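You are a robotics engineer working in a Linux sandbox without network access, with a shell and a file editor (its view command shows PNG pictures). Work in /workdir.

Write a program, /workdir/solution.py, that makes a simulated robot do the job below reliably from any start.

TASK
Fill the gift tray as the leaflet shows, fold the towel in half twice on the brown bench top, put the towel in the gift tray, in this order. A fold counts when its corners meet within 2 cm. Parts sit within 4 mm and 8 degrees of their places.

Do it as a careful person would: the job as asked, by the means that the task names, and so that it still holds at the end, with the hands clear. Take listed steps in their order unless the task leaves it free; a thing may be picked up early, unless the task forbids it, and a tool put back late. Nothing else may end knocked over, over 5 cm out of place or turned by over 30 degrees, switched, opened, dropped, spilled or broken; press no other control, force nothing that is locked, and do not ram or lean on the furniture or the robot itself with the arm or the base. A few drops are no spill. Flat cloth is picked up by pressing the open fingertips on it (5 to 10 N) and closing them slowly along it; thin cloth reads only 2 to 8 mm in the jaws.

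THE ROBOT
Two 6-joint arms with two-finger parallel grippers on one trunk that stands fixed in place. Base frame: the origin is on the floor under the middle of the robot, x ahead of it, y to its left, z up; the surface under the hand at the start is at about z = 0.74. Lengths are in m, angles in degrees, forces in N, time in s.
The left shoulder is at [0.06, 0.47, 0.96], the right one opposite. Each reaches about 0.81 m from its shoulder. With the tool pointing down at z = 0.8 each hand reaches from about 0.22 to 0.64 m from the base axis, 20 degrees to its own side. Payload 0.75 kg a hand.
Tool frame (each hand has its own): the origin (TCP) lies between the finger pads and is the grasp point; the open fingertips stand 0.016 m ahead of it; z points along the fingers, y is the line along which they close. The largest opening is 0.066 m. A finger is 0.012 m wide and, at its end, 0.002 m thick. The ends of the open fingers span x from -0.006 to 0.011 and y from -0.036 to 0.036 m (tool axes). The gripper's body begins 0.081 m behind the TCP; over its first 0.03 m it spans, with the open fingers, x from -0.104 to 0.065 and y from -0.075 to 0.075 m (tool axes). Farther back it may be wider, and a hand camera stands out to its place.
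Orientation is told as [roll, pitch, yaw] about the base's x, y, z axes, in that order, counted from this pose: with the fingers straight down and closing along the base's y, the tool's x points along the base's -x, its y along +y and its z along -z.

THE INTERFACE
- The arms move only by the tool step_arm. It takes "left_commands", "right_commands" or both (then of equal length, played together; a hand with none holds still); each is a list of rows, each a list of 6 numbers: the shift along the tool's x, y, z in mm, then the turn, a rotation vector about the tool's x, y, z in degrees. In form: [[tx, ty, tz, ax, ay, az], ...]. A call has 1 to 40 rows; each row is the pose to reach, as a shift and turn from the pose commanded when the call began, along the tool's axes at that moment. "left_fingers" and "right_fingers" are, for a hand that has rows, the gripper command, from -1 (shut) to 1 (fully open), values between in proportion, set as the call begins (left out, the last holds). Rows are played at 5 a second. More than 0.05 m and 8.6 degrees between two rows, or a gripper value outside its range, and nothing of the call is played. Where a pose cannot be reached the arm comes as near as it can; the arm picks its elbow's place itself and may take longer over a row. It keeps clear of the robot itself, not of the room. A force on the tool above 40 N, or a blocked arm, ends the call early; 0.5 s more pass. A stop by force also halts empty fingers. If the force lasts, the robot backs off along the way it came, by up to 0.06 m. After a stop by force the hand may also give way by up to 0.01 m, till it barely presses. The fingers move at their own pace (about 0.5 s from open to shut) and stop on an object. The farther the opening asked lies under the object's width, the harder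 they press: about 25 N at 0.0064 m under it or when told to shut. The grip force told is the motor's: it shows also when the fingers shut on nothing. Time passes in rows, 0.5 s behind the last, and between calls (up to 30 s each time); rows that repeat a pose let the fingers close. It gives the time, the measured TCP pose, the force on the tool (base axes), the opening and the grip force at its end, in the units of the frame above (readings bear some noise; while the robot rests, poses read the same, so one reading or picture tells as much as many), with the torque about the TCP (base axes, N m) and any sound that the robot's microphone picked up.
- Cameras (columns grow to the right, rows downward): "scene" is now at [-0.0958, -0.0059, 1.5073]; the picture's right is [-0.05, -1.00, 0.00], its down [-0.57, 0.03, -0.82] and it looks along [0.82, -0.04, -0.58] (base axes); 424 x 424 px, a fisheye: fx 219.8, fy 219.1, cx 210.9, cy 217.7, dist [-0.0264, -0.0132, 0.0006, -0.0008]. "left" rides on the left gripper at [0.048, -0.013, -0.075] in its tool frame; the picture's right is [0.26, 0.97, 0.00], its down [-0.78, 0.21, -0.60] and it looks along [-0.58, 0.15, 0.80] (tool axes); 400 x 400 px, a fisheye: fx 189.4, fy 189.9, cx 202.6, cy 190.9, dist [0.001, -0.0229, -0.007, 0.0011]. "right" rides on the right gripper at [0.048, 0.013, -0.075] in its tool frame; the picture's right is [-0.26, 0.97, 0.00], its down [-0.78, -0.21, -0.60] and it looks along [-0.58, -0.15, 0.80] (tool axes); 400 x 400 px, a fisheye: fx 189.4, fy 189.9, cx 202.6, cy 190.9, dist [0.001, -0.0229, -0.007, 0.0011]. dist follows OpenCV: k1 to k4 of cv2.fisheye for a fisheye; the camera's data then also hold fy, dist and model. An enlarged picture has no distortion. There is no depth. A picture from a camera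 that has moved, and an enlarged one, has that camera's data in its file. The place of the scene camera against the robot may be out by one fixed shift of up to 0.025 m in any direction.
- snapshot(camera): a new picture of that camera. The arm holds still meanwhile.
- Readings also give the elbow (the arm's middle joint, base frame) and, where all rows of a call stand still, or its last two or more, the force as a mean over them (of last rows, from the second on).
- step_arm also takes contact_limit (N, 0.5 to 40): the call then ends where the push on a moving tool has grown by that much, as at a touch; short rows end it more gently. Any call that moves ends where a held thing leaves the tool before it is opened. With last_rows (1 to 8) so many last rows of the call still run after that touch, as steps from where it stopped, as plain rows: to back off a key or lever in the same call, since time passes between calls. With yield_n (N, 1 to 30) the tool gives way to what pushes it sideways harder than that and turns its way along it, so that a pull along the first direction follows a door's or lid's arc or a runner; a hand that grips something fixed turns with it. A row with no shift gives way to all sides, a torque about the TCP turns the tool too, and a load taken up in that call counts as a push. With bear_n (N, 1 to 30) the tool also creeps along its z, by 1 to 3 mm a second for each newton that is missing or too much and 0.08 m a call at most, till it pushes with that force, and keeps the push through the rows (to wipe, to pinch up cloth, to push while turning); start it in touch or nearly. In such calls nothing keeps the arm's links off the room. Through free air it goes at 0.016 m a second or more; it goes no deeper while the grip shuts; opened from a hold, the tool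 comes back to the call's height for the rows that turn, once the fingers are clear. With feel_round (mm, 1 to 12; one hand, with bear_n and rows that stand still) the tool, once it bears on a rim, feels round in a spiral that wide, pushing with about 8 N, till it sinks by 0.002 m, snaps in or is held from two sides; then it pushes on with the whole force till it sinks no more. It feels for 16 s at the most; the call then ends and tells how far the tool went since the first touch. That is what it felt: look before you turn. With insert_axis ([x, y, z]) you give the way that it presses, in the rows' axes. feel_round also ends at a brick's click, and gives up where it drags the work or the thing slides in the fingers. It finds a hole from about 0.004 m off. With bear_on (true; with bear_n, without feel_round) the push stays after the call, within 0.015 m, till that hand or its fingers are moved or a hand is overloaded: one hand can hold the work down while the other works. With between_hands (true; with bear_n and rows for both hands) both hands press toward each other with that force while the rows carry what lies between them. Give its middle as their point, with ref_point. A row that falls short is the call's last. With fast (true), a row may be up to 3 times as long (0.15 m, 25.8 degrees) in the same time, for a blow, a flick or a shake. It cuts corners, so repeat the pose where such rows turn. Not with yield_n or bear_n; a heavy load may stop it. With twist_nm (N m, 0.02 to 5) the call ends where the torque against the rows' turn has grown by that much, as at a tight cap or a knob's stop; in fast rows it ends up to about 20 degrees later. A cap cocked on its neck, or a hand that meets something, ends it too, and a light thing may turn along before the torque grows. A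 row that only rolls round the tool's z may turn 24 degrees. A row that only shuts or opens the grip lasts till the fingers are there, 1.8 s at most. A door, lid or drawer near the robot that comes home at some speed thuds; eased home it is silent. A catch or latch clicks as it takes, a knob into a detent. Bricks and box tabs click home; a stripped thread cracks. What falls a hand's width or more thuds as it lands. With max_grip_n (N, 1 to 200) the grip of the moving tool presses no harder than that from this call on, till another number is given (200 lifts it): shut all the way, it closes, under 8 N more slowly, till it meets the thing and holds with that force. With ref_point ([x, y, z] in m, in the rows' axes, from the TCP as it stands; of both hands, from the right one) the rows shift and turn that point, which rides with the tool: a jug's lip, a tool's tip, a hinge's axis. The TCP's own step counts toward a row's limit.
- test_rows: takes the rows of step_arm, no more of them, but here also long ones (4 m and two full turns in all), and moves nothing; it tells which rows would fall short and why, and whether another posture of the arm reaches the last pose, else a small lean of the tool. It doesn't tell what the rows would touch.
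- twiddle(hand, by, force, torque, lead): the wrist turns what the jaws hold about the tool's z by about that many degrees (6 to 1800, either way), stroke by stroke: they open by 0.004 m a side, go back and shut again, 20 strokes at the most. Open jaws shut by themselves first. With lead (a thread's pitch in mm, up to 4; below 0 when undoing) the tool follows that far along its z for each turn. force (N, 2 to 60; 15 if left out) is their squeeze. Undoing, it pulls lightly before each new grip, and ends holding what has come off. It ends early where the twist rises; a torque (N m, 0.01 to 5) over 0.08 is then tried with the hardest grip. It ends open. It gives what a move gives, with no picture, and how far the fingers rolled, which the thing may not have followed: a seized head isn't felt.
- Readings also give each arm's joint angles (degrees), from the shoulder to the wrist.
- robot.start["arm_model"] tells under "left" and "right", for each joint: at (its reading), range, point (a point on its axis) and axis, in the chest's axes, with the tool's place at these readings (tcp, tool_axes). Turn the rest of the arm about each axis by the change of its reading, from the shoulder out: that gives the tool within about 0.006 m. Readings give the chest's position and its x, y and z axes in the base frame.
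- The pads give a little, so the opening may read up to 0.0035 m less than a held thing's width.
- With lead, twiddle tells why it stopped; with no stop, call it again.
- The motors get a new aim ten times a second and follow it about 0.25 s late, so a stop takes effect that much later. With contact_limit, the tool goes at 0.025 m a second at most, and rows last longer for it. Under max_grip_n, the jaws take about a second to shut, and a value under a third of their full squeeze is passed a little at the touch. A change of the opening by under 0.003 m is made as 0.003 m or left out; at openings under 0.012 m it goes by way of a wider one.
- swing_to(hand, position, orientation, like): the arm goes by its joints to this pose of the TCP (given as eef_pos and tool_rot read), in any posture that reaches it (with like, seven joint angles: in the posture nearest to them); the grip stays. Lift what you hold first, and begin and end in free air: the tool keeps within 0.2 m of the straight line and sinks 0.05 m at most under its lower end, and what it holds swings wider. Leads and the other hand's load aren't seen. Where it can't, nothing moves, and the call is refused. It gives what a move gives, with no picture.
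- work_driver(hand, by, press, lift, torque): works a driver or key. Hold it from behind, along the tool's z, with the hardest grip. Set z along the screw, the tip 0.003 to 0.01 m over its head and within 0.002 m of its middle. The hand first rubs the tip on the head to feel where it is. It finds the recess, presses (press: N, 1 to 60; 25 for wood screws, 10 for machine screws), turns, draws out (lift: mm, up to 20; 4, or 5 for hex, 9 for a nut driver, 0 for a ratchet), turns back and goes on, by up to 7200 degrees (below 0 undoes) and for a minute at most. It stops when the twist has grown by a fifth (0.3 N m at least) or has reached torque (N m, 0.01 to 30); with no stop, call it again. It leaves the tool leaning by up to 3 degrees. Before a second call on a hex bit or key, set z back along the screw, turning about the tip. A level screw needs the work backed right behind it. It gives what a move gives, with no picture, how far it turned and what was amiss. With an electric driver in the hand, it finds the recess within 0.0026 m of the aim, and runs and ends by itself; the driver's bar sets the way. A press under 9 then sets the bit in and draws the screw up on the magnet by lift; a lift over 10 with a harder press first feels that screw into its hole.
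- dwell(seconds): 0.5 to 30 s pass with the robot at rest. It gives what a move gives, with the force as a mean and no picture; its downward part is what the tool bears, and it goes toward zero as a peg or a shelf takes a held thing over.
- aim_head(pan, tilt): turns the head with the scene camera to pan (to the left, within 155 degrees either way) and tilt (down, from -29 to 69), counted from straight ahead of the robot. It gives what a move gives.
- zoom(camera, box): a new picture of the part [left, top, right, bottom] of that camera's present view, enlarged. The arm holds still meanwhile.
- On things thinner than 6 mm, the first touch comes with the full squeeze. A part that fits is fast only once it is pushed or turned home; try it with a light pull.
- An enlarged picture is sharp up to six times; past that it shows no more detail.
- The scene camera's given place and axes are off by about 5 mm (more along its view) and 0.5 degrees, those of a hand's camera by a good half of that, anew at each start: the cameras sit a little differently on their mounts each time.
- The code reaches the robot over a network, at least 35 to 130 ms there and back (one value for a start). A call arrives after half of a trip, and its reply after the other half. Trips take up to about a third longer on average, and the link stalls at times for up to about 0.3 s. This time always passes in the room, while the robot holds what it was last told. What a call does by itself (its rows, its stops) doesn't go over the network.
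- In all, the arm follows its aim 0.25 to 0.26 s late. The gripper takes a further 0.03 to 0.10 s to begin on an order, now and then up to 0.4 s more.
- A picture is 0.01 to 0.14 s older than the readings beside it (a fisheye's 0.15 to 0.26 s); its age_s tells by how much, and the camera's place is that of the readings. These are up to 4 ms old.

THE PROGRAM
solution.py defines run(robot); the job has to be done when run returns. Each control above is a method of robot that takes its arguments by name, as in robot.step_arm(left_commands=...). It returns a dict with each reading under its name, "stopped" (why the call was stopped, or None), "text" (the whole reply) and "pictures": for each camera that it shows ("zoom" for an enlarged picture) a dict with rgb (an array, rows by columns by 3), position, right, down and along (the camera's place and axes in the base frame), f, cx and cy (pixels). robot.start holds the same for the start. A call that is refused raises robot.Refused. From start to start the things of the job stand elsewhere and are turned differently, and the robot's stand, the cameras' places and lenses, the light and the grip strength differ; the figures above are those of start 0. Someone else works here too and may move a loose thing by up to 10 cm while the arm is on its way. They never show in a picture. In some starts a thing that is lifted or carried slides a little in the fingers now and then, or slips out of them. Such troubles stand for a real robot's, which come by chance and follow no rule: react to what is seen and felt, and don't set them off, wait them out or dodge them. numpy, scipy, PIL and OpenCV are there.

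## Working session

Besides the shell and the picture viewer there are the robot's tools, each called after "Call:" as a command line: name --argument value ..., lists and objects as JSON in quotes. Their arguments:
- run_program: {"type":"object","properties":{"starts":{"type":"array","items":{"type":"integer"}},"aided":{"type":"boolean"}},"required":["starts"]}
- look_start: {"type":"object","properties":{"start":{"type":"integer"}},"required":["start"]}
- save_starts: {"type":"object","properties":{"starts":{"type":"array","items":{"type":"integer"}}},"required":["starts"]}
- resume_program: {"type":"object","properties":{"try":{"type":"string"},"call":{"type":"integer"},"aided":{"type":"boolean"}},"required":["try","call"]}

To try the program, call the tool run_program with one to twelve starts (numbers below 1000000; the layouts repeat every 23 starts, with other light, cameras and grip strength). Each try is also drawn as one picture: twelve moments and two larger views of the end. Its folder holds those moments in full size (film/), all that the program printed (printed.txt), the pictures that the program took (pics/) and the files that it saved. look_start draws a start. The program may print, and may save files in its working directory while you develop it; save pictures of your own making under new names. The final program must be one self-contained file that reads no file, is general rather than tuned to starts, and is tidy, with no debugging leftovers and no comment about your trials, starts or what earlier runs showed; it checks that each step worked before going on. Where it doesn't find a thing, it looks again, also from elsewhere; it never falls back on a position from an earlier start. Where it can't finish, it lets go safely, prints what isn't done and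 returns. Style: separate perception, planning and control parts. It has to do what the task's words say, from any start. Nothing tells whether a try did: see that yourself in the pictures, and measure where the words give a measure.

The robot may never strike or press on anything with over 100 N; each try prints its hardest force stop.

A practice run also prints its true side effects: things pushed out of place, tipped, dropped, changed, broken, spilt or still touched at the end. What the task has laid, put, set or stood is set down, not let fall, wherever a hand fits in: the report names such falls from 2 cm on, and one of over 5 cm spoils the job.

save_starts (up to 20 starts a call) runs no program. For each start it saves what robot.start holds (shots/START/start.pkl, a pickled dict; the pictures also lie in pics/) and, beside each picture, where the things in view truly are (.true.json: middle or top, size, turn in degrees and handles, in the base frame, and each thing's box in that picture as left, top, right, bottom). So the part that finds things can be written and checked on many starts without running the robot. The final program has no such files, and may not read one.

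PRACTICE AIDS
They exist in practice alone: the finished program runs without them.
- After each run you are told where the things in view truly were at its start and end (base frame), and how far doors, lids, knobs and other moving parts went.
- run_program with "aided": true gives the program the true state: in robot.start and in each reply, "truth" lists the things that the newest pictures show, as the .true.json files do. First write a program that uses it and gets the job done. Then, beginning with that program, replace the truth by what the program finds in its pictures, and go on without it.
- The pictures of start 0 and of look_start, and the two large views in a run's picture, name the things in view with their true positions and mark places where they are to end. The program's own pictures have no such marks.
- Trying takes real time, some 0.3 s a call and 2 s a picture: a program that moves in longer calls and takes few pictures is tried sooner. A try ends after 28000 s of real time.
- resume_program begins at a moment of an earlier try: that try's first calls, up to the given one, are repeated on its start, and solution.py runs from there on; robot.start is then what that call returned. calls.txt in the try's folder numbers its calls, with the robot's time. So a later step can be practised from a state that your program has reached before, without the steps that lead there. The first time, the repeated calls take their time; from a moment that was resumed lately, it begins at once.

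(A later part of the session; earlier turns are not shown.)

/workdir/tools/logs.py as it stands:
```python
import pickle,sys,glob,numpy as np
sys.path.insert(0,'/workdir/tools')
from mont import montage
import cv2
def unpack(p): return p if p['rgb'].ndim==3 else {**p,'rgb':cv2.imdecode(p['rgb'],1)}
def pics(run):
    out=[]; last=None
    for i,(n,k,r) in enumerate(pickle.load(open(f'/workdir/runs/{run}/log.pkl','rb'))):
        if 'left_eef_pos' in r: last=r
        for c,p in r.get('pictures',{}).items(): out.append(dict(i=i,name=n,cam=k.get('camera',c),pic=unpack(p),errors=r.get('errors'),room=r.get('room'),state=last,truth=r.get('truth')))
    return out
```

```bash
cd /workdir; cat src/60_control.py; sed -n 1,120p src/70_filling.py
```

```text
# ======================================================================================
# Control: soft arms with friction
# ======================================================================================

class Setback(Exception):
    """A step did not work out."""


class Defeat(Exception):
    """The job cannot be finished."""


def read_pose(readings, hand):
    turn = Rotation.from_euler("xyz", readings[f"{hand}_tool_rot"], degrees=True)
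    return frame(readings[f"{hand}_eef_pos"], turn.as_matrix() @ TOOL_DOWN)


class Arms:
    """Moves the arms. Their commands run ahead by what gravity and friction will take back."""

    SLACK = np.radians([0.12, 0.72, 0.33, 0.14, 0.18, 0.12])
    MOST_BIAS = np.radians([0.4, 0.8, 0.7, 0.7, 0.7, 0.7])
    CALL_ROWS, LONGEST_STEP, WIDEST_TURN = 40, 0.047, np.radians(8.2)

    def __init__(self, robot, calibration):
        self.robot, self.calibration = robot, calibration
        self.readings = robot.start
        self.lead, self.bias = ({hand: np.zeros(6) for hand in HANDS} for _ in range(2))
        self.command = {hand: self.joints(hand) - self.sag(hand, self.joints(hand)) for hand in HANDS}
        self.drag = 0.0

    def joints(self, hand):
        return CHAINS[hand].backward(read_pose(self.readings, hand))

    def tool(self, hand):
        return self.calibration.tool(hand, self.joints(hand))

    def opening(self, hand):
        return self.readings[f"{hand}_width"]

    def push(self, hand):
        """The upward force on the tool; the joints' friction shows in it too."""
        return self.readings[f"{hand}_force"][2]

    @staticmethod
    def sag(hand, joints):
        """How far the arm's own weight bends each joint."""
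        chain = CHAINS[hand]
        elbow, wrist, tool = chain.links(joints)
        levers = (np.diff([chain.shoulder, elbow, wrist, apply(tool, [0.0, 0.0, -0.1])], axis=0)
                  @ heading(chain.sign * joints[0]))
        return np.radians([0.0, levers @ [2.4, 1.55, 0.8], levers @ [0.0, 1.75, 1.0], 0.0,
                           0.8 * levers[2], 0.0])

    def _learn(self, hand):
        """Splits how far the command leads an arm at rest into friction and a lasting bias."""
        joints = self.joints(hand)
        ahead = self.command[hand] + self.sag(hand, joints) - joints
        self.lead[hand] = np.clip(ahead - self.bias[hand], -self.SLACK, self.SLACK)
        self.bias[hand] = np.clip(ahead - self.lead[hand], -self.MOST_BIAS, self.MOST_BIAS)

    def _aims(self, hand, path):
        aims, before = [], self.joints(hand)
        for joints in path:
            self.lead[hand] = np.clip(self.lead[hand] + 8 * (joints - before), -self.SLACK, self.SLACK)
            self.bias[hand] *= np.exp(-np.abs(joints - before).max() / 0.4)
            aims.append(joints - self.sag(hand, joints) + self.lead[hand] + self.bias[hand])
            before = joints
        return aims

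    def swing(self, hand, pose):
        """Swings an arm to a pose in free air. From then on its command is known exactly."""
        joints = self.calibration.joints(hand, pose)
        aim = joints - self.sag(hand, joints)
        tool = CHAINS[hand].forward(aim)
        turn = Rotation.from_matrix(tool[:3, :3] @ TOOL_DOWN).as_euler("xyz", degrees=True)
        try:
            self.readings = self.robot.swing_to(hand=hand, position=tool[:3, 3].tolist(),
                                                orientation=turn.tolist())
        except self.robot.Refused:
            return
        self.command[hand] = self.joints(hand) if self.readings["stopped"] else aim
        self._learn(hand)

    def _in_short_steps(self, aims):
        """The aims of each hand, with more put between where a step is too long."""
        ways = {hand: np.array([self.command[hand], *aims[hand]]) for hand in aims}
        steps = np.array([[difference(b, a) for a, b in itertools.pairwise(
            map(CHAINS[hand].forward, way))] for hand, way in ways.items()])
        counts = np.ceil(np.maximum(np.linalg.norm(steps[..., :3], axis=2) / self.LONGEST_STEP,
                                    np.linalg.norm(steps[..., 3:], axis=2) / self.WIDEST_TURN)
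                         .max(0) + 1e-9).astype(int)
        return {hand: [a + (b - a) * share / count
                       for (a, b), count in zip(itertools.pairwise(way), counts)
                       for share in range(1, count + 1)] for hand, way in ways.items()}

    def _play(self, aims, openings, **options):
        aims = self._in_short_steps(aims)
        for hand, opening in openings.items():
            options[f"{hand}_fingers"] = float(np.clip(2 * opening / FULL_OPENING - 1, -1, 1))
        for at in range(0, len(next(iter(aims.values()))), self.CALL_ROWS):
            for hand, way in aims.items():
                origin = inverse(CHAINS[hand].forward(self.command[hand]))
                rows = [origin @ CHAINS[hand].forward(aim) for aim in way[at:at + self.CALL_ROWS]]
                options[f"{hand}_commands"] = [
                    np.r_[1000 * row[:3, 3], np.degrees(rotation_vector(row[:3, :3]))].tolist()
                    for row in rows]
            try:
                self.readings = self.robot.step_arm(**options)
            except self.robot.Refused as refusal:
                raise Setback(f"a move was refused: {refusal}") from None
            trouble = self.readings["stopped"]
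            for hand, way in aims.items():
                self.command[hand] = (self.joints(hand) if trouble or "bear_n" in options
                                      else way[:at + self.CALL_ROWS][-1])
            if trouble:
                raise Setback(f"the arm {trouble}")

    def follow(self, paths, openings=None, touching=False):
        """Takes each hand along its rows of joint angles, at the same time."""
        length = 1 + max(map(len, paths.values()))
        self._play({hand: self._aims(hand, [*path, *path[-1:] * (length - len(path))])
                    for hand, path in paths.items()}, openings or {})
        if not touching:
            for hand in paths:
                self._learn(hand)

    def trace(self, paths, openings=None, touching=False):
        """Takes each hand along its rows of tool poses, at the same time."""
        self.follow({hand: [self.calibration.joints(hand, pose) for pose in path]
                     for hand, path in paths.items()}, openings, touching)

    def line(self, hand, pose, step=ROW_STEP, touching=False):
        self.trace({hand: pose_line(self.tool(hand), pose, step)}, touching=touching)

    def miss(self, hand, pose):
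        """How far the tool is from a pose, a turn counting by its effect 5 cm away."""
        return float(np.linalg.norm(difference(pose, self.tool(hand)) * np.repeat([1.0, 0.05], 3)))

    def sink(self, hand, pose, heights, tolerance=0.0):
        """Lowers the tool toward a pose by slow steps, till it is within `tolerance` of above it.

        Steps that keep going down turn few joints back, so friction spoils them least.
        """
        self.drag = 0.0
        for height in heights:
            goal = shifted(pose, height * UP)
            self.line(hand, goal, max(0.002, 0.2 * self.miss(hand, goal)))
            self.drag = max(self.drag, self.push(hand))
            note("  sink", height, 1000 * difference(self.tool(hand), goal))
            if np.linalg.norm((goal - self.tool(hand))[:2, 3]) < tolerance:
                break

    def feel_down(self, hand, pose, heights):
        """Goes on from `sink` by short steps till something bears the tool; returns its height."""
        for height in heights:
            self.line(hand, shifted(pose, height * UP), 0.003, touching=True)
            reached = (self.tool(hand) - pose)[2, 3]
            note("  feel", height, 1000 * difference(self.tool(hand), pose), self.push(hand), self.drag)
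            if self.push(hand) > self.drag + 4.5 or reached > height + 0.006:
                break
        return reached

    def grip(self, openings, rows=3, **options):
        """Sets the openings of the hands while the arms stand still."""
        self._play({hand: [self.command[hand]] * rows for hand in openings}, openings, **options)


# ======================================================================================
# The job: surveying the bench and filling the tray
# ======================================================================================

def persist(work, recover, patience):
    """Does the work; after each setback, up to `patience` times, it recovers and goes on."""
    for attempt in range(patience + 1):
        try:
            if attempt:
                recover()
            return work()
        except Setback as setback:
            print(f"Setback: {setback}.")
            reason = str(setback)
    raise Defeat(reason)


class Workplace:
    """The robot at its bench: finds its bearings and moves its arms about safely."""

    HEAD = {"pan": 0.0, "tilt": 50.0}

    def __init__(self, robot):
        self.robot = robot
        self.calibration = Calibration({
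            hand: inverse(read_pose(robot.start, hand)) @ reported_pose(robot.start["pictures"][hand])
            for hand in HANDS})
        self.room = Room(self.calibration)
        self.arms = Arms(robot, self.calibration)
        self.eyes = Eyes(robot, self.arms, self.room)

    def route(self, hand, pose, opening=None, load=None):
        """Rows to a tool pose. `load` is a part and its pose in the tool's frame."""
        shape = gripper_points(round(max(opening or 0.0, self.arms.opening(hand)), 3))
        if load:
            shape = np.vstack([shape, scattered(apply(load[1], load[0].cloud[::5]), 0.012)])
        rows = plan_travel(self.room, hand, self.arms.joints(hand),
                           self.calibration.joints(hand, pose), shape, load[:1] if load else ())
        if rows is None:
            raise Setback(f"there is no clear way for the {hand} hand")
        return rows

    def travel(self, hand, pose, opening=None, load=None):
        self.arms.follow({hand: self.route(hand, pose, opening, load)},
                         {} if opening is None else {hand: opening})

    def back_off(self, hand):
        """Lifts a hand that is low down, as far as it can go straight up."""
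        tool = self.arms.tool(hand)
        for lift in np.arange(BENCH_Z + 0.2 - tool[2, 3], 0.01, -0.02):
            if self.room.reach(hand, shifted(tool, lift * UP)) > 0.0:
                self.arms.line(hand, shifted(tool, lift * UP), 0.015)
                return

    def parking(self, hand, load):
        """Where a hand waits; with a load, it keeps its slant."""
        if load is None:
            return PARKED[hand]
        axes = self.arms.tool(hand)[:3, :3]
        poses = [frame(PARKED[hand][:3, 3] + [0.1, 0.0, -0.06], about_z(turn) @ axes)
                 for turn in np.radians(np.arange(0, 360, 15))]
        return max(poses, key=lambda pose: self.room.reach(hand, pose))

    def park(self, *hands):
        """Takes the hands out of the scene camera's way."""
        paths = {hand: self.route(hand, PARKED[hand]) for hand in hands
                 if self.arms.miss(hand, PARKED[hand]) > 0.03}
        if paths:
            self.arms.follow(paths)

    def survey(self):
        """Finds the tray, the leaflet and the parts, and calibrates the arms on the tray."""
        for hand in HANDS:
            self.arms.swing(hand, PARKED[hand])
        self.park(*HANDS)
        self.robot.aim_head(**self.HEAD)
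        for _ in range(3):
            view, fit = self.eyes.find_tray()
            self.calibration.restart(self.room.poses[TRAY])
            self.calibration.add("scene", view, fit)
            self.find_things(PARTS)
            counts = [self.show_tray_to(hand) for hand in ("right", "left")]
            self.eyes.find_tray()
            moved = difference(self.room.poses[TRAY], self.calibration.tray)
            note("survey", counts, moved * 1000)
            if counts[0] >= 3 and counts[1] >= 2 and np.linalg.norm(moved[[0, 1, 5]] * [1, 1, 0.2]) < 0.005:
                self.find_things(PARTS)
                return
        raise Setback("the cameras do not agree on where the gift tray is")

    def show_tray_to(self, hand):
        """Calibrates an arm by views of the tray. Returns how many of them were of use."""
        count = 0
        self.room.poses[TRAY] = self.calibration.tray
        for pose in plan_tray_views(self.room, hand, self.calibration.tray):
            self.travel(hand, pose, FULL_OPENING)
            view = self.eyes.past_parts(self.eyes.glance(hand))
            fit = sight_tray([view], self.calibration.tray, 0.012, 0.03 if count else 0.06)
            note("sight", hand, fit and (fit.matched, fit.expected, fit.values * 1000))
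            if fit is not None:
                self.calibration.add(hand, view, fit)
                count += 1
        self.park(hand)
        return count

    def find_things(self, parts):
        """Finds the leaflet and these parts with the scene camera. Returns the parts not found."""
        view = self.eyes.glance("scene")
        self.eyes.bench_edge, leaflet = spot_bench_edge(view), spot_leaflet(view)
        if leaflet is not None:
            self.room.poses[LEAFLET] = leaflet
        spots = self.eyes.bench_spots(0.004)
        for x, y in ((0.48, -0.06), (0.42, 0.25), (0.40, -0.42), (0.65, 0.0)):
            if parts:
                middle = np.array([x, y, BENCH_Z])
                view = self.eyes.close_up("scene", middle + box_corners([-0.24, -0.23, 0], [0.24, 0.23, 0.08]))
                parts = self.eyes.find_parts(view, parts,
                                             spots[np.abs(spots - middle).max(1) < 0.28])
```

```bash
cd /workdir; cat src/10_geometry.py src/50_planning.py; cat tools/mkres.py tools/seq.py
```

```text
# ======================================================================================
# Geometry
# ======================================================================================

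BENCH_Z = 0.74
UP = np.array([0.0, 0.0, 1.0])
TOOL_DOWN = np.diag([-1.0, 1.0, -1.0])


def unit(vectors):
    vectors = np.asarray(vectors, float)
    return vectors / np.maximum(np.linalg.norm(vectors, axis=-1, keepdims=True), 1e-12)


def ramp(value, low, high):
    """0 at `low`, 1 at `high`, linear between; `high` may be the smaller."""
    return np.clip((value - low) / (high - low), 0.0, 1.0)


def wrap(angle, period=2 * np.pi):
    return (angle + period / 2) % period - period / 2


def bearing(vector):
    return float(np.arctan2(vector[1], vector[0]))


def heading(angle):
    return np.array([np.cos(angle), np.sin(angle), 0.0])


def rotation(vector):
    return cv2.Rodrigues(np.asarray(vector, float))[0]


def rotation_vector(matrix):
    return Rotation.from_matrix(matrix).as_rotvec()


def about_x(angle):
    c, s = np.cos(angle), np.sin(angle)
    return np.array([[1.0, 0.0, 0.0], [0.0, c, -s], [0.0, s, c]])


def about_y(angle):
    c, s = np.cos(angle), np.sin(angle)
    return np.array([[c, 0.0, s], [0.0, 1.0, 0.0], [-s, 0.0, c]])


def about_z(angle):
    c, s = np.cos(angle), np.sin(angle)
    return np.array([[c, -s, 0.0], [s, c, 0.0], [0.0, 0.0, 1.0]])


def frame(position=(0.0, 0.0, 0.0), axes=None):
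    pose = np.eye(4)
    pose[:3, 3] = position
    if axes is not None:
        pose[:3, :3] = axes
    return pose


def inverse(pose):
    return frame(-pose[:3, :3].T @ pose[:3, 3], pose[:3, :3].T)


def apply(pose, points):
    return np.asarray(points) @ pose[:3, :3].T + pose[:3, 3]


def shifted(pose, shift):
    return frame(pose[:3, 3] + shift, pose[:3, :3])


def nudged(pose, change):
    """The pose shifted by change[:3] and turned about its origin by change[3:]."""
    return frame(pose[:3, 3] + change[:3], rotation(change[3:]) @ pose[:3, :3])


def difference(goal, pose):
    """The change that nudges `pose` into `goal`."""
    return np.r_[goal[:3, 3] - pose[:3, 3], rotation_vector(goal[:3, :3] @ pose[:3, :3].T)]


def yaw_of(pose):
    return bearing(pose[:3, 0])


def levelled(pose):
    """The pose set upright on the bench."""
    return frame([pose[0, 3], pose[1, 3], BENCH_Z], about_z(yaw_of(pose)))


def tool_axes(yaw, tilt=0.0, spin=0.0):
    """Fingers down, spun about themselves, then leaning by `tilt` toward the bearing `yaw`."""
    return about_z(yaw) @ about_y(-tilt) @ about_z(spin) @ TOOL_DOWN


def box_corners(low, high):
    return np.array(list(itertools.product(*zip(low, high))), float)


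def between(start, end, count):
    """`count` points spread evenly between two points, without the ends."""
    start, end = np.asarray(start, float), np.asarray(end, float)
    return start + ((np.arange(count) + 0.5) / count)[:, None] * (end - start)


def circle(count):
    angles = np.linspace(0.0, 2 * np.pi, count, endpoint=False)
    return np.c_[np.cos(angles), np.sin(angles), np.zeros(count)]


def slab_distance(excess):
    """Signed distance from a solid, given how far a point exceeds each of its bounds."""
    return np.linalg.norm(np.maximum(excess, 0.0), axis=-1) + np.minimum(excess.max(-1), 0.0)


def cross2(a, b):
    return a[..., 0] * b[..., 1] - a[..., 1] * b[..., 0]


def inside_convex(polygon, points):
    turns = cross2(np.roll(polygon, -1, axis=0) - polygon, points[:, None] - polygon)
    return np.all(turns >= 0, axis=1) | np.all(turns <= 0, axis=1)


# ======================================================================================
# Planning: free space, grasps and paths
# ======================================================================================

GRIP_POINT = np.array([0.003, 0.0, 0.004])
AMPLE = 0.085
ROW_STEP, ROW_TURN = 0.03, np.radians(7.0)
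PARKED = {hand: frame([0.28, 0.62 * SIDE[hand], 1.06], TOOL_DOWN) for hand in HANDS}


class Room:
    """What stands on the bench, and how far an arm stays from it."""

    def __init__(self, calibration):
        self.calibration = calibration
        self.poses = {}

    def changed(self, poses):
        """This room with some things moved, or gone where their pose is None."""
        room = Room(self.calibration)
        room.poses = {thing: pose for thing, pose in {**self.poses, **poses}.items()
                      if pose is not None}
        return room

    def gap(self, points, without=()):
        """The least distance from the things, the bench, the robot's stand and the next table."""
        x, y, z = points.T
        return min(self.thing_gap(points, without), z.min() - BENCH_Z,
                   np.maximum(x - 0.17, z - 0.80).min(), np.maximum(y + 0.72, z - 0.95).min())

    def thing_gap(self, points, without=()):
        """The least distance of the points from the things on the bench, AMPLE at the most."""
        gap = AMPLE
        for thing, pose in self.poses.items():
            if thing in without:
                continue
            low, high = apply(pose, thing.bounds).min(0), apply(pose, thing.bounds).max(0)
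            near = points[np.all((points > low - AMPLE) & (points < high + AMPLE), axis=1)]
            if len(near):
                gap = min(gap, thing.distance(apply(inverse(pose), near)).min())
        return float(gap)

    def reach(self, hand, tool):
        """How far the joints stay from their limits at this tool pose, in radians."""
        return CHAINS[hand].margin(self.calibration.joints(hand, tool))

    def arm_gap(self, hand, joints, shape, without=()):
        """The gap of an arm whose tool carries the points `shape`."""
        elbow, wrist, _ = CHAINS[hand].links(joints)
        tool = self.calibration.tool(hand, joints)
        spine = np.vstack([between(elbow, wrist, 6), between(wrist, apply(tool, [0, 0, -0.12]), 3)])
        return min(self.gap(apply(tool, shape), without), self.gap(spine, without) - WRIST_RADIUS)


def eased(count):
    """Shares of a way for `count` rows that start and end gently."""
    share = np.arange(1, count + 1) / count
    return share - 0.6 * np.sin(2 * np.pi * share) / (2 * np.pi)


def joint_line(hand, start, end, step=ROW_STEP):
    """Rows of joint angles that sweep from one posture to another."""
    poses = [CHAINS[hand].forward(start + share * (end - start)) for share in np.linspace(0, 1, 9)]
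    moves = np.array([difference(b, a) for a, b in itertools.pairwise(poses)])
    count = 8 * 1.6 * max(np.linalg.norm(moves[:, :3], axis=1).max() / (1.4 * step),
                          np.linalg.norm(moves[:, 3:], axis=1).max() / ROW_TURN)
    return [start + share * (end - start) for share in eased(max(1, int(np.ceil(count))))]


def pose_line(start, end, step=ROW_STEP):
    """Tool poses along the straight line from one to another."""
    change = difference(end, start)
    count = 1.6 * max(np.linalg.norm(change[:3]) / (1.4 * step), np.linalg.norm(change[3:]) / ROW_TURN)
    return [nudged(start, share * change) for share in eased(max(1, int(np.ceil(count))))]


def plan_travel(room, hand, start, end, shape, without=()):
    """Rows of joint angles from one posture to another that keep clear of things, or None."""
    chain = CHAINS[hand]

    def raised(joints, lift, pull):
        pose = chain.forward(joints)
        inward = unit((chain.shoulder - pose[:3, 3]) * [1.0, 1.0, 0.0])
        return chain.limited(chain.backward(shifted(pose, lift * UP + pull * inward)))

    def gap(joints):
        return room.arm_gap(hand, joints, shape, without)

    level = max(chain.forward(start)[2, 3], chain.forward(end)[2, 3])
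    ends = gap(start), gap(end)
    best, best_lack = None, 0.008
    for lift, pull in ((None, 0.0), (0.0, 0.0), (0.04, 0.0), (0.08, 0.0), (0.08, 0.06),
                       (0.13, 0.03), (0.13, 0.12), (0.2, 0.1)):
        vias = [] if lift is None else [
            raised(joints, level + lift - chain.forward(joints)[2, 3], pull)
            for joints in (start, end)]
        rows = [row for a, b in itertools.pairwise([start, *vias, end])
                for row in joint_line(hand, a, b)]
        tips = np.array([chain.forward(row)[:3, 3] for row in rows])
        wanted = np.min([np.full(len(rows), 0.03)] + [
            least - 0.001 + 0.15 * np.linalg.norm(tips - chain.forward(joints)[:3, 3], axis=1)
            for least, joints in zip(ends, (start, end))], axis=0)
        lack = max(need - gap(row) for need, row in zip(wanted, rows))
        if lack <= 0:
            return rows
        if lack < best_lack:
            best, best_lack = rows, lack
    return best


def plan_tray_views(room, hand, tray):
    """Tool poses, as different as may be, from which a hand's camera sees the tray."""
    middle = apply(tray, TRAY.middle)
    toward = bearing(middle - CHAINS[hand].shoulder)
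    mount = room.calibration.mount(hand)
    sight = unit([-0.35, 0.08 * SIDE[hand], 0.93])
    wishes = ((0, 0, 0), (0, 5, 85), (0, 5, -85), (40, 30, -30), (-40, 30, 30), (0, 35, 0))
    if hand == "left":
        wishes = ((0, 30, 0), (0, 45, 60), (0, 45, -60), (-25, 20, 10))
    poses = []
    for swing, tilt, spin in np.radians(wishes):
        for distance, lean in itertools.product((0.27, 0.32, 0.38, 0.45, 0.53), (0.0, 0.2, 0.4)):
            axes = tool_axes(toward + swing, tilt + lean, spin)
            pose = frame(middle - axes @ (distance * sight + mount[:3, 3]), axes)
            joints = room.calibration.joints(hand, pose)
            if room.reach(hand, pose) > 0.1 and room.arm_gap(
                    hand, joints, gripper_points(FULL_OPENING)) > 0.039:
                poses.append(pose)
                break
    return poses


@dataclass
class Transfer:
    """One way to carry a part. `grip` is the tool's pose in its frame as the jaws close."""
    part: Part
    hand: str
    grip: np.ndarray
    goal: np.ndarray
    cost: float
    final: bool = False


# The jaws' play on each side and the least gap from other things, when taking and when releasing.
TAKING, RELEASING = (0.010, 0.006), (0.0035, 0.003)
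RELEASE_HEIGHT = 0.002


def squared(part, grip):
    """The grip once the closing jaws have turned a box to face them."""
    skew = 0.0 if part.round else wrap(bearing(grip[:3, 1]), np.pi / 2)
    return frame(axes=about_z(-skew)) @ grip


def gripped(part, grip):
    """The part's pose in the tool's frame once the jaws have shut at this grip."""
    held = inverse(squared(part, grip))
    return shifted(held, [0.0, -apply(held, grip[2, 3] * UP)[1], 0.0])


def grip_width(part, grip):
    between_jaws = part.cloud[part.cloud[:, 2] > grip[2, 3] - 0.018]
    return float(np.ptp(between_jaws @ grip[:3, 1]))


def open_for(part, grip, play):
    return round(min(FULL_OPENING, grip_width(part, grip) + 2 * play), 3)


def hover_height(part, pose, tool):
    """How far over a grasp the fingertips are well above the part."""
    return max(0.04, apply(pose, part.cloud)[:, 2].max() + 0.035 - tool[2, 3])


def grasp_cost(room, hand, part, pose, grip, purpose):
    """The cost of lowering the hand to this grip on the part at `pose`; inf if it cannot."""
    play, least_gap = purpose
    tool = pose @ grip
    column = [shifted(tool, share * hover_height(part, pose, tool) * UP) for share in (0, 0.5, 1)]
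    postures = [room.calibration.joints(hand, each) for each in column[::2]]
    reach = min(map(CHAINS[hand].margin, postures))
    if reach < np.radians(3.0):
        return np.inf
    shape = gripper_points(open_for(part, grip, play))
    if part.distance(apply(grip, shape)).min() < 0.002:
        return np.inf
    gap = AMPLE
    for each in column:
        gap = min(gap, room.gap(apply(each, shape), [part]))
        if gap < least_gap:
            return np.inf
    return (0.2 * (2 * least_gap / min(gap, 0.02)) ** 2 + 0.5 * ramp(reach, 0.35, 0.05)
            + 0.05 * postures[0][5] ** 2 + 0.1 * postures[0][3] ** 2)


def plan_transfer(room, hand, part, goals, tilts, skews=(0,)):
    """The cheapest way for a hand to take the part and stand it at one of the goals, or None."""
    pose = room.poses[part]
    yaws = np.radians(np.arange(0, 360, 15) if part.round else
                      np.add.outer([0, 90, 180, 270], skews).ravel())
    best = None
    for tilt, height in itertools.product(np.radians(tilts), part.grips):
        cost = 1.5 * tilt ** 2 + 0.25 * (height > part.grips[0])
        if best is not None and cost + 0.1 > best.cost:
            continue
        grips = [frame(height * UP, tool_axes(yaw, tilt)) @ frame(-GRIP_POINT) for yaw in yaws]
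        takes = [(grasp_cost(room, hand, part, pose, grip, TAKING)
                  + 12 * max(0.0, grip_width(part, grip) - 2 * part.half.min())
                  + 4 * np.linalg.norm(difference(squared(part, grip), grip)[3:]), grip)
                 for grip in grips if grip_width(part, grip) < FULL_OPENING - 0.01]
        takes = sorted((take for take in takes if take[0] < np.inf), key=lambda take: take[0])
        for take_cost, grip in takes[:1 if part.round else 4]:
            for goal, turn in itertools.product(goals, yaws if part.round else (0.0, np.pi)):
                goal = goal @ frame(axes=about_z(turn))
                total = cost + take_cost + grasp_cost(
                    room, hand, part, shifted(goal, RELEASE_HEIGHT * UP), squared(part, grip),
                    RELEASING)
                if total < (np.inf if best is None else best.cost):
                    best = Transfer(part, hand, grip, goal, total)
    return best


def plan_insertion(room, part):
    """A transfer by the right hand straight into the part's pocket, or None."""
    seat = room.poses[TRAY] @ TRAY.seat(part)
    plan = plan_transfer(room, "right", part, [seat], (0, 10, -10, 20, -20, 30, 40))
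    return plan and dataclasses.replace(plan, final=True)


def plan_relay(room, part, spots):
    """A transfer by either hand to a free spot from where the part is easy to insert, or None."""
    start = room.poses[part][:3, 3]
    post = np.array([0.03, 0.06, 0.09])[:, None] * UP
    crowding = np.array([AMPLE - room.thing_gap(spot + post, [part]) for spot in spots])
    spans = {hand: np.linalg.norm((spots - CHAINS[hand].shoulder)[:, :2], axis=1) for hand in HANDS}
    ways = np.linalg.norm(spots - start, axis=1)
    turns = np.radians([0] if part.round else [0, 30, 60, 90, 120, 150])
    plans = []
    for hand in HANDS:
        drawback = (12 * crowding + 0.5 * ways + 10.0 * (ways < 0.08)
                    + 8 * np.maximum(spans["right"] - 0.5, 0) + 4 * np.maximum(spans[hand] - 0.55, 0))
        for _ in range(min(4, len(spots))):
            spot = spots[np.argmin(drawback)]
            drawback[np.linalg.norm(spots - spot, axis=1) < 0.06] += 100.0
            first = plan_transfer(room, hand, part, [frame(spot, about_z(turn)) for turn in turns],
                                  (0, 15, -15, 30, 40, 50, 60, 75, 90), (0, 12, -12, 24, -24))
            if first is None:
                continue
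            second = plan_insertion(room.changed({part: first.goal}), part)
            if second:
                plans.append(dataclasses.replace(first, cost=first.cost + second.cost))
                break
    return min(plans, key=lambda plan: plan.cost, default=None)


def plan_delivery(room, plan, spots):
    """A new goal for a part in the hand: its pocket if that was meant, else a free spot; or None."""
    part, hand, grip = plan.part, plan.hand, squared(plan.part, plan.grip)
    yaws = np.radians(np.arange(0, 360, 15))
    seat = room.poses[TRAY] @ TRAY.seat(part)
    goals = [(seat @ frame(axes=about_z(yaw)), True) for yaw in yaws[::1 if part.round else 12]
             if plan.final]
    spans = np.linalg.norm((spots - CHAINS["right"].shoulder)[:, :2], axis=1)
    goals += [(frame(spot, about_z(yaw)), False)
              for spot in spots[np.argsort(np.abs(spans - 0.45))[:200:8]] for yaw in yaws[::3]]
    plans = [Transfer(part, hand, grip, goal, 5.0 * (not final) + grasp_cost(
        room, hand, part, shifted(goal, RELEASE_HEIGHT * UP), grip, RELEASING), final)
        for goal, final in goals]
    return min((plan for plan in plans if plan.cost < np.inf), key=lambda plan: plan.cost,
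               default=None)


def plan_next(room, waiting, spots):
    """The next transfer. Parts that will be hard to reach in their turn are moved closer first."""
    seats = {part: room.poses[TRAY] @ TRAY.seat(part) for part in waiting}
    later = {part: room.changed({other: seats[other] for other in waiting[:index]})
             for index, part in enumerate(waiting)}
    direct = {part: plan_insertion(later[part], part) for part in waiting}
    awkward = [part for part in waiting if direct[part] is None or direct[part].cost > 3.0]
    for part in awkward:
        relay = plan_relay(room, part, spots)
        if relay and (direct[part] is None or relay.cost < direct[part].cost - 0.5):
            return relay
    for part in awkward:
        if direct[part] or part is not waiting[0] and plan_relay(later[part], part, spots):
            continue
        others = sorted((other for other in waiting if other is not part), key=lambda other:
                        np.linalg.norm((room.poses[other] - room.poses[part])[:3, 3]))
        for blockers in (*itertools.combinations(others[:4], 1), *itertools.combinations(others[:4], 2)):
            if plan_relay(room.changed(dict.fromkeys(blockers)), part, spots):
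                for blocker in blockers:
                    if relay := plan_relay(room, blocker, spots):
                        return relay
    return direct[waiting[0]]
# mkres.py run:call ... -> src/98_resume.py with the program's state at these calls
import sys,pickle,base64,zlib
exec(open('/workdir/tools/dev.py').read())
S={}
for a in sys.argv[1:]:
    run,call=a.split(':'); L=pickle.load(open(f'/workdir/runs/{run}/log.pkl','rb'))
    base=L[0][2].get('base')
    i=int(call)-(base['call'] if base else 0); r={}
    for e in L[:i+1]: r.update(e[2])
    mounts=base['mounts'] if base else {h:inverse(read_pose(L[0][2],h))@reported_pose(L[0][2]['pictures'][h]) for h in HANDS}
    if base: bal=base['balances']
    else: R=Replay(run); bal=R.bal
    S[(r['time_s'],tuple(r['left_eef_pos']))]=dict(errors=r['errors'],room=r['room'],mounts=mounts,balances=bal,call=int(call),command=r.get('command'),extra=r.get('extra'))
open('/workdir/src/98_resume.py','w').write('\n\nimport base64, pickle\nRESUME = pickle.loads(base64.b64decode(%r))\n'%base64.b64encode(pickle.dumps(S)).decode())
print(list(S))
# seq.py run cam cols scale [first last]: montage of a run's pictures
import sys; sys.path.insert(0,'/workdir/tools')
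from logs import *
run,cam,cols,size=sys.argv[1],sys.argv[2],int(sys.argv[3]),int(sys.argv[4])
sel=[int(x) for x in sys.argv[5].split(',')] if len(sys.argv)>5 and ',' in sys.argv[5] else None
a,b=(int(sys.argv[5]),int(sys.argv[6])) if len(sys.argv)>6 else (0,9999)
ims=[]
for p in pics(run):
    kind='zoom' if p['name']=='zoom' else 'snap'
    if (sel and p['i'] in sel) or (not sel and a<=p['i']<=b and p['i']>4*(a==0) and (cam=='all' or cam==kind or cam==p['cam'] or cam=='hands' and p['cam']!='scene')):
        im=p['pic']['rgb'][...,::-1].astype(np.float32); im=np.clip(im*min(3,235/np.percentile(im[60:340,60:340],97)),0,255).astype(np.uint8)
        im=cv2.resize(im,(size,size*im.shape[0]//im.shape[1]),interpolation=cv2.INTER_AREA if size<im.shape[1] else cv2.INTER_CUBIC); cv2.putText(im,str(p['i']),(3,16),0,0.6,(0,255,255),2); ims.append(im)
montage(ims,'/workdir/view/a.png',cols)
```

```bash
cd /workdir; grep -v "sink\|  at " runs/041_start7/notes.txt | sed 's/array//g' | cut -c1-260; grep -v "sink\|  at " runs/036_start7/notes.txt | sed 's/array//g' | cut -c1-230 | head -20; python3 tools/mkres.py 010_start2:188 010_start3:229 010_start5:297 010_start7:213 025_start2:250 030_start7:252 036_start7:280 041_start7:302; python3 tools/seq.py 041_start7 all 4 380 6 99; sed -n 1,70p src/65_looking.py
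```

```text
[5 530s] start [[328, 193, 17], [302, -34, 3], [320, -37, 14], [326, 187, 28]] tips [[511, 223, 9], [330, 188, 18]] [0.0043, 0.0043]
[5 530s] reach [22, 6] gap [40, 32]
[7 537s] apex [[320, 103, 91], [307, -50, 3], [324, -50, 14], [320, 99, 103]] tips [[511, 123, 98], [318, 100, 97]] [0.0039, 0.0039]
[9 542s] down [[333, 10, 48], [307, -49, 3], [324, -50, 14], [333, 4, 59]] tips [[521, 27, 52], [329, 7, 52]] [0.0039, 0.0039]
[9 542s] reach [15, 6] gap [40, 40]
[11 544s] low [[334, -10, 26], [307, -51, 3], [324, -52, 15], [334, -17, 37]] tips [[523, 5, 27], [330, -14, 30]] [0.0039, 0.0039]
[14 546s] open [[332, -6, 30], [307, -51, 3], [324, -51, 15], [312, -24, 64]] tips [[532, 14, 27], [322, -11, 29]] [0.0179, 0.0179]
[16 548s] back [[309, -34, 35], [307, -51, 3], [325, -51, 15], [317, -51, 48]] tips [[553, 7, 38], [301, -34, 39]] [0.0179, 0.0179]
[20 559s] off [[305, -38, 17], [307, -51, 3], [325, -52, 8], [301, -66, 11]] tips [[275, 621, 304], [274, -618, 299]] [0.0179, 0.0179]
[20 559s]    GAPS 14 23 | 12 34 13 24 [28, 18, 13, 28, 24, 16] open 0.29 top 0.771
[22 559s]    towel [[305, -38, 17], [307, -51, 3], [325, -52, 8], [301, -66, 11]]
[22 559s] PACKET [277.8  75.9 293.  -69.8 548.8 -31.6 525.1 106.3] [146.4 258.7 139.9 249.2]
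[22 559s] real 61.6138 cpu 1.4669
[6 484s]    towel [[301, 196, 3], [310, -60, 3], [328, -64, 14], [299, 188, 8]]
[6 484s] square [298.4 196.4 301.8 -62.7 562.  -44.1 538.2 212.5]
[9 497s] corner right [298.4 196.4 740. ] -29.025 [(([554.2, 217.6]), -131, 9), (([301.2, 191.8]), -36, 8)]
[13 505s]   pressed right -3.6178 [4.3 0.1 3.4]
[14 508s]   pinched right 0.0043 tilt 42.1548 reach 4.3087
[18 511s] near [[321, 193, 10], [293, -39, 3], [310, -42, 14], [319, 187, 22]] tips [[276, 620, 302], [323, 188, 12]] [0.014, 0.0043]
[20 517s] corner left [538.2 212.5 740. ] -131.025 [(([520. , 230.9]), -133, 4)]
[24 525s]   pressed left 0.0877 [-0.6  0.6 -0.5]
[25 528s]   pinched left 0.0043 tilt 4.9985 reach 20.3004
[28 529s] far [[328, 193, 17], [302, -34, 3], [320, -37, 14], [326, 187, 28]] tips [[511, 223, 9], [330, 189, 18]] [0.0043, 0.0043]
[30 536s] apex [[337, 85, 101], [304, -38, 3], [322, -39, 14], [338, 82, 113]] tips [[529, 109, 106], [335, 82, 107]] [0.0039, 0.0039]
[32 541s] down [[341, 4, 54], [304, -38, 3], [322, -39, 14], [342, 2, 66]] tips [[532, 20, 54], [337, 4, 60]] [0.0039, 0.0039]
[34 544s] low [[343, -22, 15], [305, -41, 3], [323, -44, 9], [343, -25, 27]] tips [[533, -16, 17], [339, -22, 20]] [0.0039, 0.0043]
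[37 550s] open [[330, -13, 13], [293, -31, 3], [310, -35, 5], [326, -14, 28]] tips [[559, 6, 17], [320, -17, 16]] [0.0179, 0.0183]
[39 552s] stroked [[305, -33, 13], [274, -53, 3], [292, -55, 5], [300, -34, 26]] tips [[593, -2, 17], [294, -38, 15]] [0.0179, 0.0183]
[41 555s] off [[291, -61, 18], [270, -51, 3], [288, -54, 8], [262, -89, 5]] tips [[594, 1, 78], [291, -39, 80]] [0.0179, 0.0179]
[41 555s]    GAPS 14 23 | 12 34 13 24 [40, 18, 23, 44, 8, 39] open 0.3 top 0.782
[42 555s] real 155.4085 cpu 1.9611
[(337.5, (0.2749, 0.6204, 1.0614)), (431.6, (0.2724, 0.6219, 1.0633)), (501.7, (0.2756, 0.617, 1.0601)), (389.3, (0.2799, 0.6187, 1.0605)), (455.6, (0.2818, 0.6195, 1.0603)), (483.3, (0.282, 0.619, 1.0593)), (529.3, (0.5161, 0.2202, 0.77)), (558.9, (0.2809, 0.6203, 1.0639))]


# ======================================================================================
# Control: using the cameras
# ======================================================================================

class Eyes:
    """Takes pictures and keeps the room up to date with what they show."""

    def __init__(self, robot, arms, room):
        self.robot, self.arms, self.room = robot, arms, room
        self.calibration = room.calibration
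        self.lenses, self.balances = dict(robot.start["pictures"]), {}
        self.bench_edge = 0.2

    def _view(self, camera, picture):
        view = View(picture, self.calibration.camera(camera, reported_pose(picture)),
                    self.balances.get(camera))
        pieces = []
        for hand in HANDS:
            joints, opening = self.arms.joints(hand), self.arms.opening(hand)
            tool = self.calibration.tool(hand, joints)
            if camera == hand:
                pieces += [apply(tool, piece) for piece in finger_pieces(opening)]
            else:
                pieces += arm_pieces(hand, CHAINS[hand].backward(tool), opening)
        return view.without(pieces, 0.008 if camera == "scene" else 0.025)

    def glance(self, camera):
        """The camera's whole view, with the robot masked out."""
        picture = self.lenses[camera] = self.robot.snapshot(camera=camera)["pictures"][camera]
        view = self._view(camera, picture)
        self.balances.setdefault(camera, view.balance)
        return view

    def close_up(self, camera, points):
        """An enlarged view that holds these points."""
        pose = (self.calibration.camera(camera, reported_pose(self.lenses[camera]))
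                if camera == "scene" else self.arms.tool(camera) @ self.calibration.mount(camera))
        wide = View(self.lenses[camera], pose)
        at = wide.project(points)
        half = np.clip(np.ptp(at, axis=0).max() / 2 + 3, wide.size[0] / 12, wide.size[0] / 3.5)
        middle = np.clip((at.min(0) + at.max(0)) / 2, half, wide.size - half - 1)
        box = np.round(np.r_[middle - half, middle + half]).astype(int).tolist()
        return self._view(camera, self.robot.zoom(camera=camera, box=box)["pictures"]["zoom"])

    def past_parts(self, view, target=None, beyond=None):
        """The view without the parts, or without those that may hide the point `beyond`."""
        limit = np.inf if beyond is None else np.linalg.norm((beyond - view.eye)[:2])
        return view.without([piece for part in PARTS if part is not target and part in self.room.poses
                             and np.linalg.norm((self.room.poses[part][:3, 3] - view.eye)[:2]) < limit
                             for piece in placed(part, self.room.poses[part])], 0.004)

    def around(self, thing, margin):
        """Points that bound a thing and a margin round it."""
        corners = apply(self.room.poses[thing], thing.bounds)
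        return np.vstack([corners + margin * way for way in circle(4)])

    def bench_spots(self, spacing):
        """Spots on the bench, outside the tray and in front of the leaflet."""
        spots = np.array(list(itertools.product(np.arange(self.bench_edge, 0.86, spacing),
                                                np.arange(-0.68, 0.55, spacing), [BENCH_Z])))
        keep = np.any(np.abs(apply(inverse(self.room.poses[TRAY]), spots)[:, :2])
                      > TRAY.HALF + 0.005, axis=1)
        if LEAFLET in self.room.poses:
            keep &= LEAFLET.distance(apply(inverse(self.room.poses[LEAFLET]), spots)) > 0.008
        return spots[keep]

    def free_spots(self):
        """Spots where the scene camera sees bare bench all round."""
```

View /workdir/view/a.png

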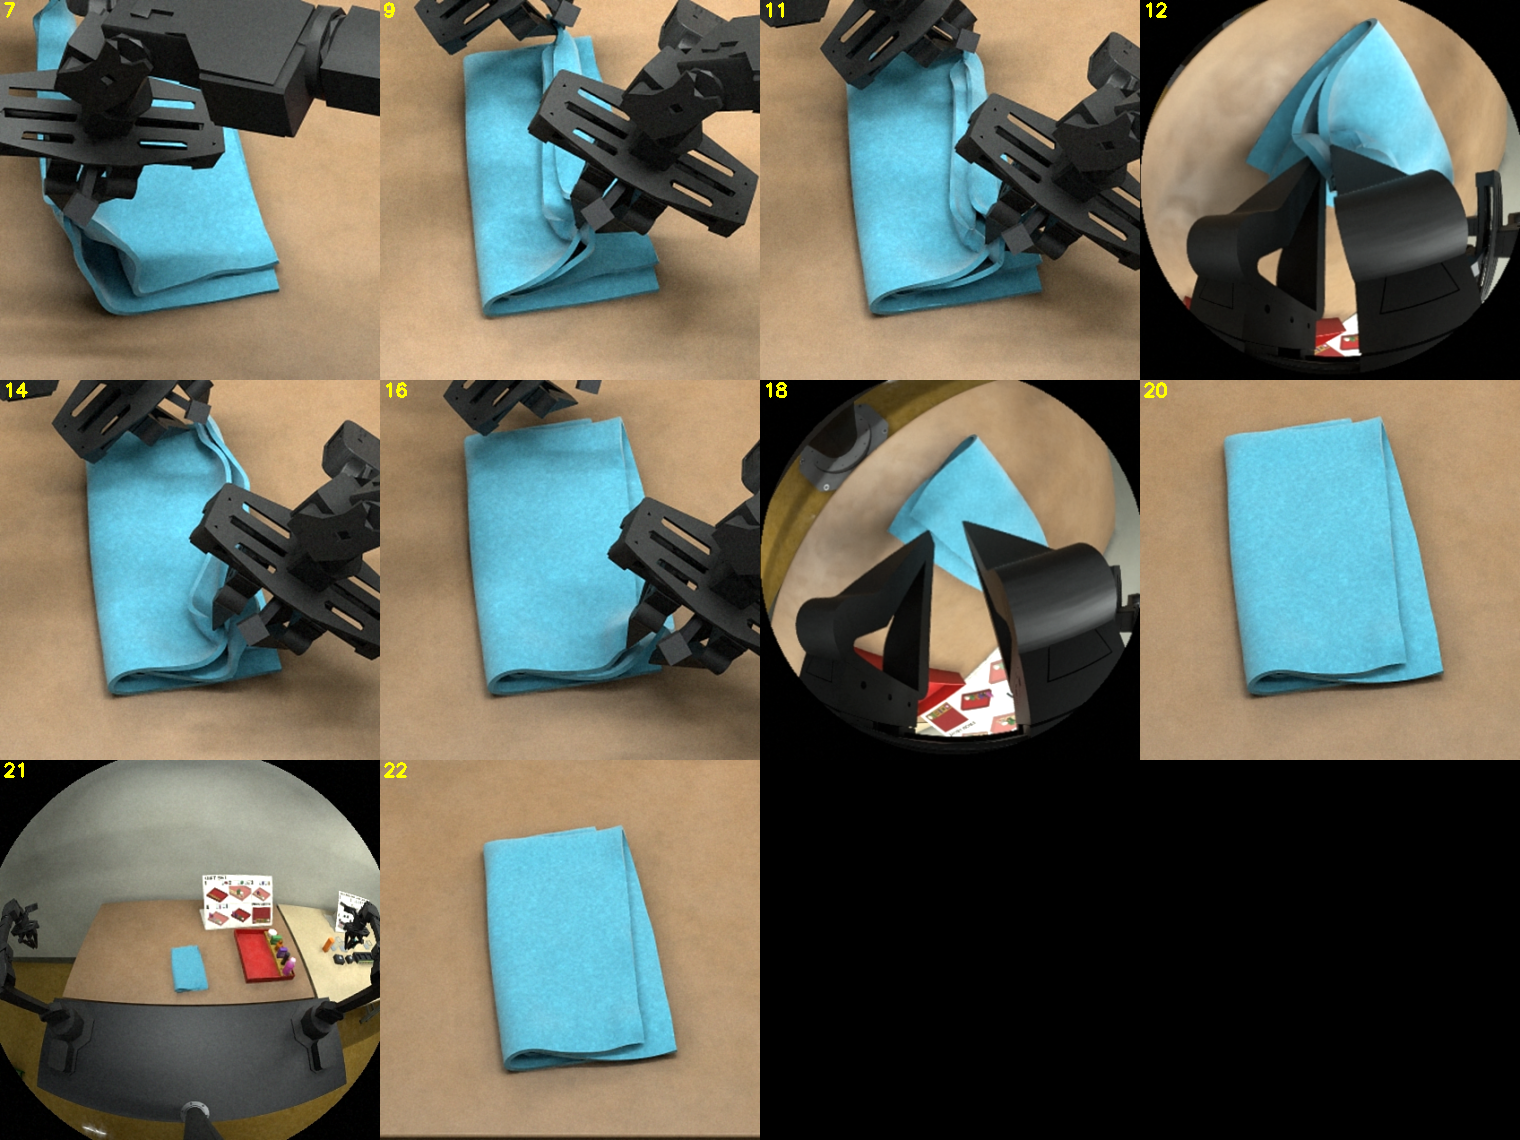

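```bash
cd /workdir; grep -n "BAY" -r src/*.py | grep -v 98_ | cut -c1-200; grep -n "def finger_pieces" -A32 src/20_models.py; grep -n "^BODY" -B2 -A12 src/20_models.py; grep -n "class Tray" -A42 src/20_models.py
```

```text
src/20_models.py:281:    BAY = np.array([(ROW_FRONT + INNER[0]) / 2, 0.0, FLOOR])
76:def finger_pieces(opening):
77-    """Convex pieces of both fingers in the tool frame."""
78-    return [(piece + [0.0, opening / 2, 0.0]) * [1.0, side, 1.0]
79-            for side in (-1.0, 1.0) for piece in FINGER]
80-
81-
82-def scattered(piece, spacing):
83-    """Points about `spacing` apart that fill a convex piece, its corners among them."""
84-    points = np.vstack([piece, *(between(a, b, 1 + int(np.linalg.norm(a - b) / spacing))
85-                                 for a, b in itertools.combinations(piece, 2))])
86-    return points[np.unique(np.round(points / spacing), axis=0, return_index=True)[1]]
87-
88-
89-@functools.cache
90-def gripper_points(opening):
91-    """Points on the gripper in the tool frame."""
92-    return np.vstack([*(scattered(piece, 0.007) for piece in finger_pieces(opening)),
93-                      *(scattered(piece, 0.013) for piece in BODY)])
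94-
95-
96-def arm_pieces(hand, joints, opening):
97-    """Convex pieces that together cover an arm, in the base frame."""
98-    chain = CHAINS[hand]
99-    elbow, wrist, tool = chain.links(joints)
100-    knob = WRIST_RADIUS * np.vstack([np.eye(3), -np.eye(3)])
101-    spine = [chain.shoulder - 0.2 * UP, chain.shoulder, elbow, wrist, apply(tool, [0.0, 0.0, -0.13])]
102-    return [apply(tool, piece) for piece in finger_pieces(opening) + BODY] + [
103-        np.vstack([a + knob, b + knob]) for a, b in itertools.pairwise(spine)]
104-
105-
106-@dataclass
107-class Edges:
108-    """Points on a model's edges, each with its direction and the side that it bounds."""
68-
69-# The gripper's rail, its bracket and its camera.
70:BODY = [box_corners([-0.040, -0.077, -0.125], [0.040, 0.077, -0.078]),
71-        box_corners([-0.106, -0.030, -0.160], [-0.040, 0.030, -0.081]),
72-        box_corners([0.035, -0.030, -0.110], [0.065, 0.030, -0.070])]
73-WRIST_RADIUS = 0.045
74-
75-
76-def finger_pieces(opening):
77-    """Convex pieces of both fingers in the tool frame."""
78-    return [(piece + [0.0, opening / 2, 0.0]) * [1.0, side, 1.0]
79-            for side in (-1.0, 1.0) for piece in FINGER]
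80-
81-
82-def scattered(piece, spacing):
273:class Tray:
274-    """The gift tray. Its frame lies in the middle of its foot; the row of pockets is at -x."""
275-
276-    HALF = np.array([0.125, 0.160])
277-    INNER = HALF - 0.004
278-    HEIGHT, FLOOR = 0.040, 0.004
279-    ROW_X, ROW_FRONT, ROW_TOP, POCKET_TOP = -0.088, -0.055, 0.0262, 0.0282
280-    PLAY = 0.0026
281-    BAY = np.array([(ROW_FRONT + INNER[0]) / 2, 0.0, FLOOR])
282-    TOP, FOOT, SHELL, RIM = range(4)
283-
284-    def __init__(self):
285-        self.pieces = [box_corners([*-self.HALF, 0.0], [*self.HALF, self.HEIGHT])]
286-        self.middle, self.bounds = UP * self.HEIGHT / 2, self.pieces[0]
287-        self._lines = []
288-        for part in PARTS:
289-            self._add_pocket(part)
290-        self._add_row()
291-        self._add_walls()
292-        *fields, self._faces = map(np.concatenate, zip(*self._lines))
293-        self._edges = Edges(*fields)
294-
295-    def seat(self, part):
296-        """The pose of a part in its pocket."""
297-        return frame([self.ROW_X, part.pocket, self.FLOOR])
298-
299-    def _add(self, points, along, inward, kind, face=UP):
300-        self._lines.append((points, *(np.broadcast_to(v, points.shape) for v in (along, inward)),
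301-                            np.full(len(points), kind), np.broadcast_to(face, points.shape)))
302-
303-    def _add_line(self, start, end, spacing, inward, kind, face=UP):
304-        way = np.subtract(end, start)
305-        self._add(between(start, end, int(np.linalg.norm(way) / spacing)), unit(way),
306-                  inward, kind, face)
307-
308-    def _add_pocket(self, part):
309-        centre = np.array([self.ROW_X, part.pocket, self.POCKET_TOP])
310-        if part.round:
311-            out = circle(40)
312-            self._add(centre + (part.radius + self.PLAY) * out, np.cross(UP, out), out, self.TOP)
313-            return
314-        for axis, sign in itertools.product((0, 1), (-1, 1)):
315-            out, way = sign * np.eye(3)[axis], np.eye(3)[1 - axis] * part.half[1 - axis]
```

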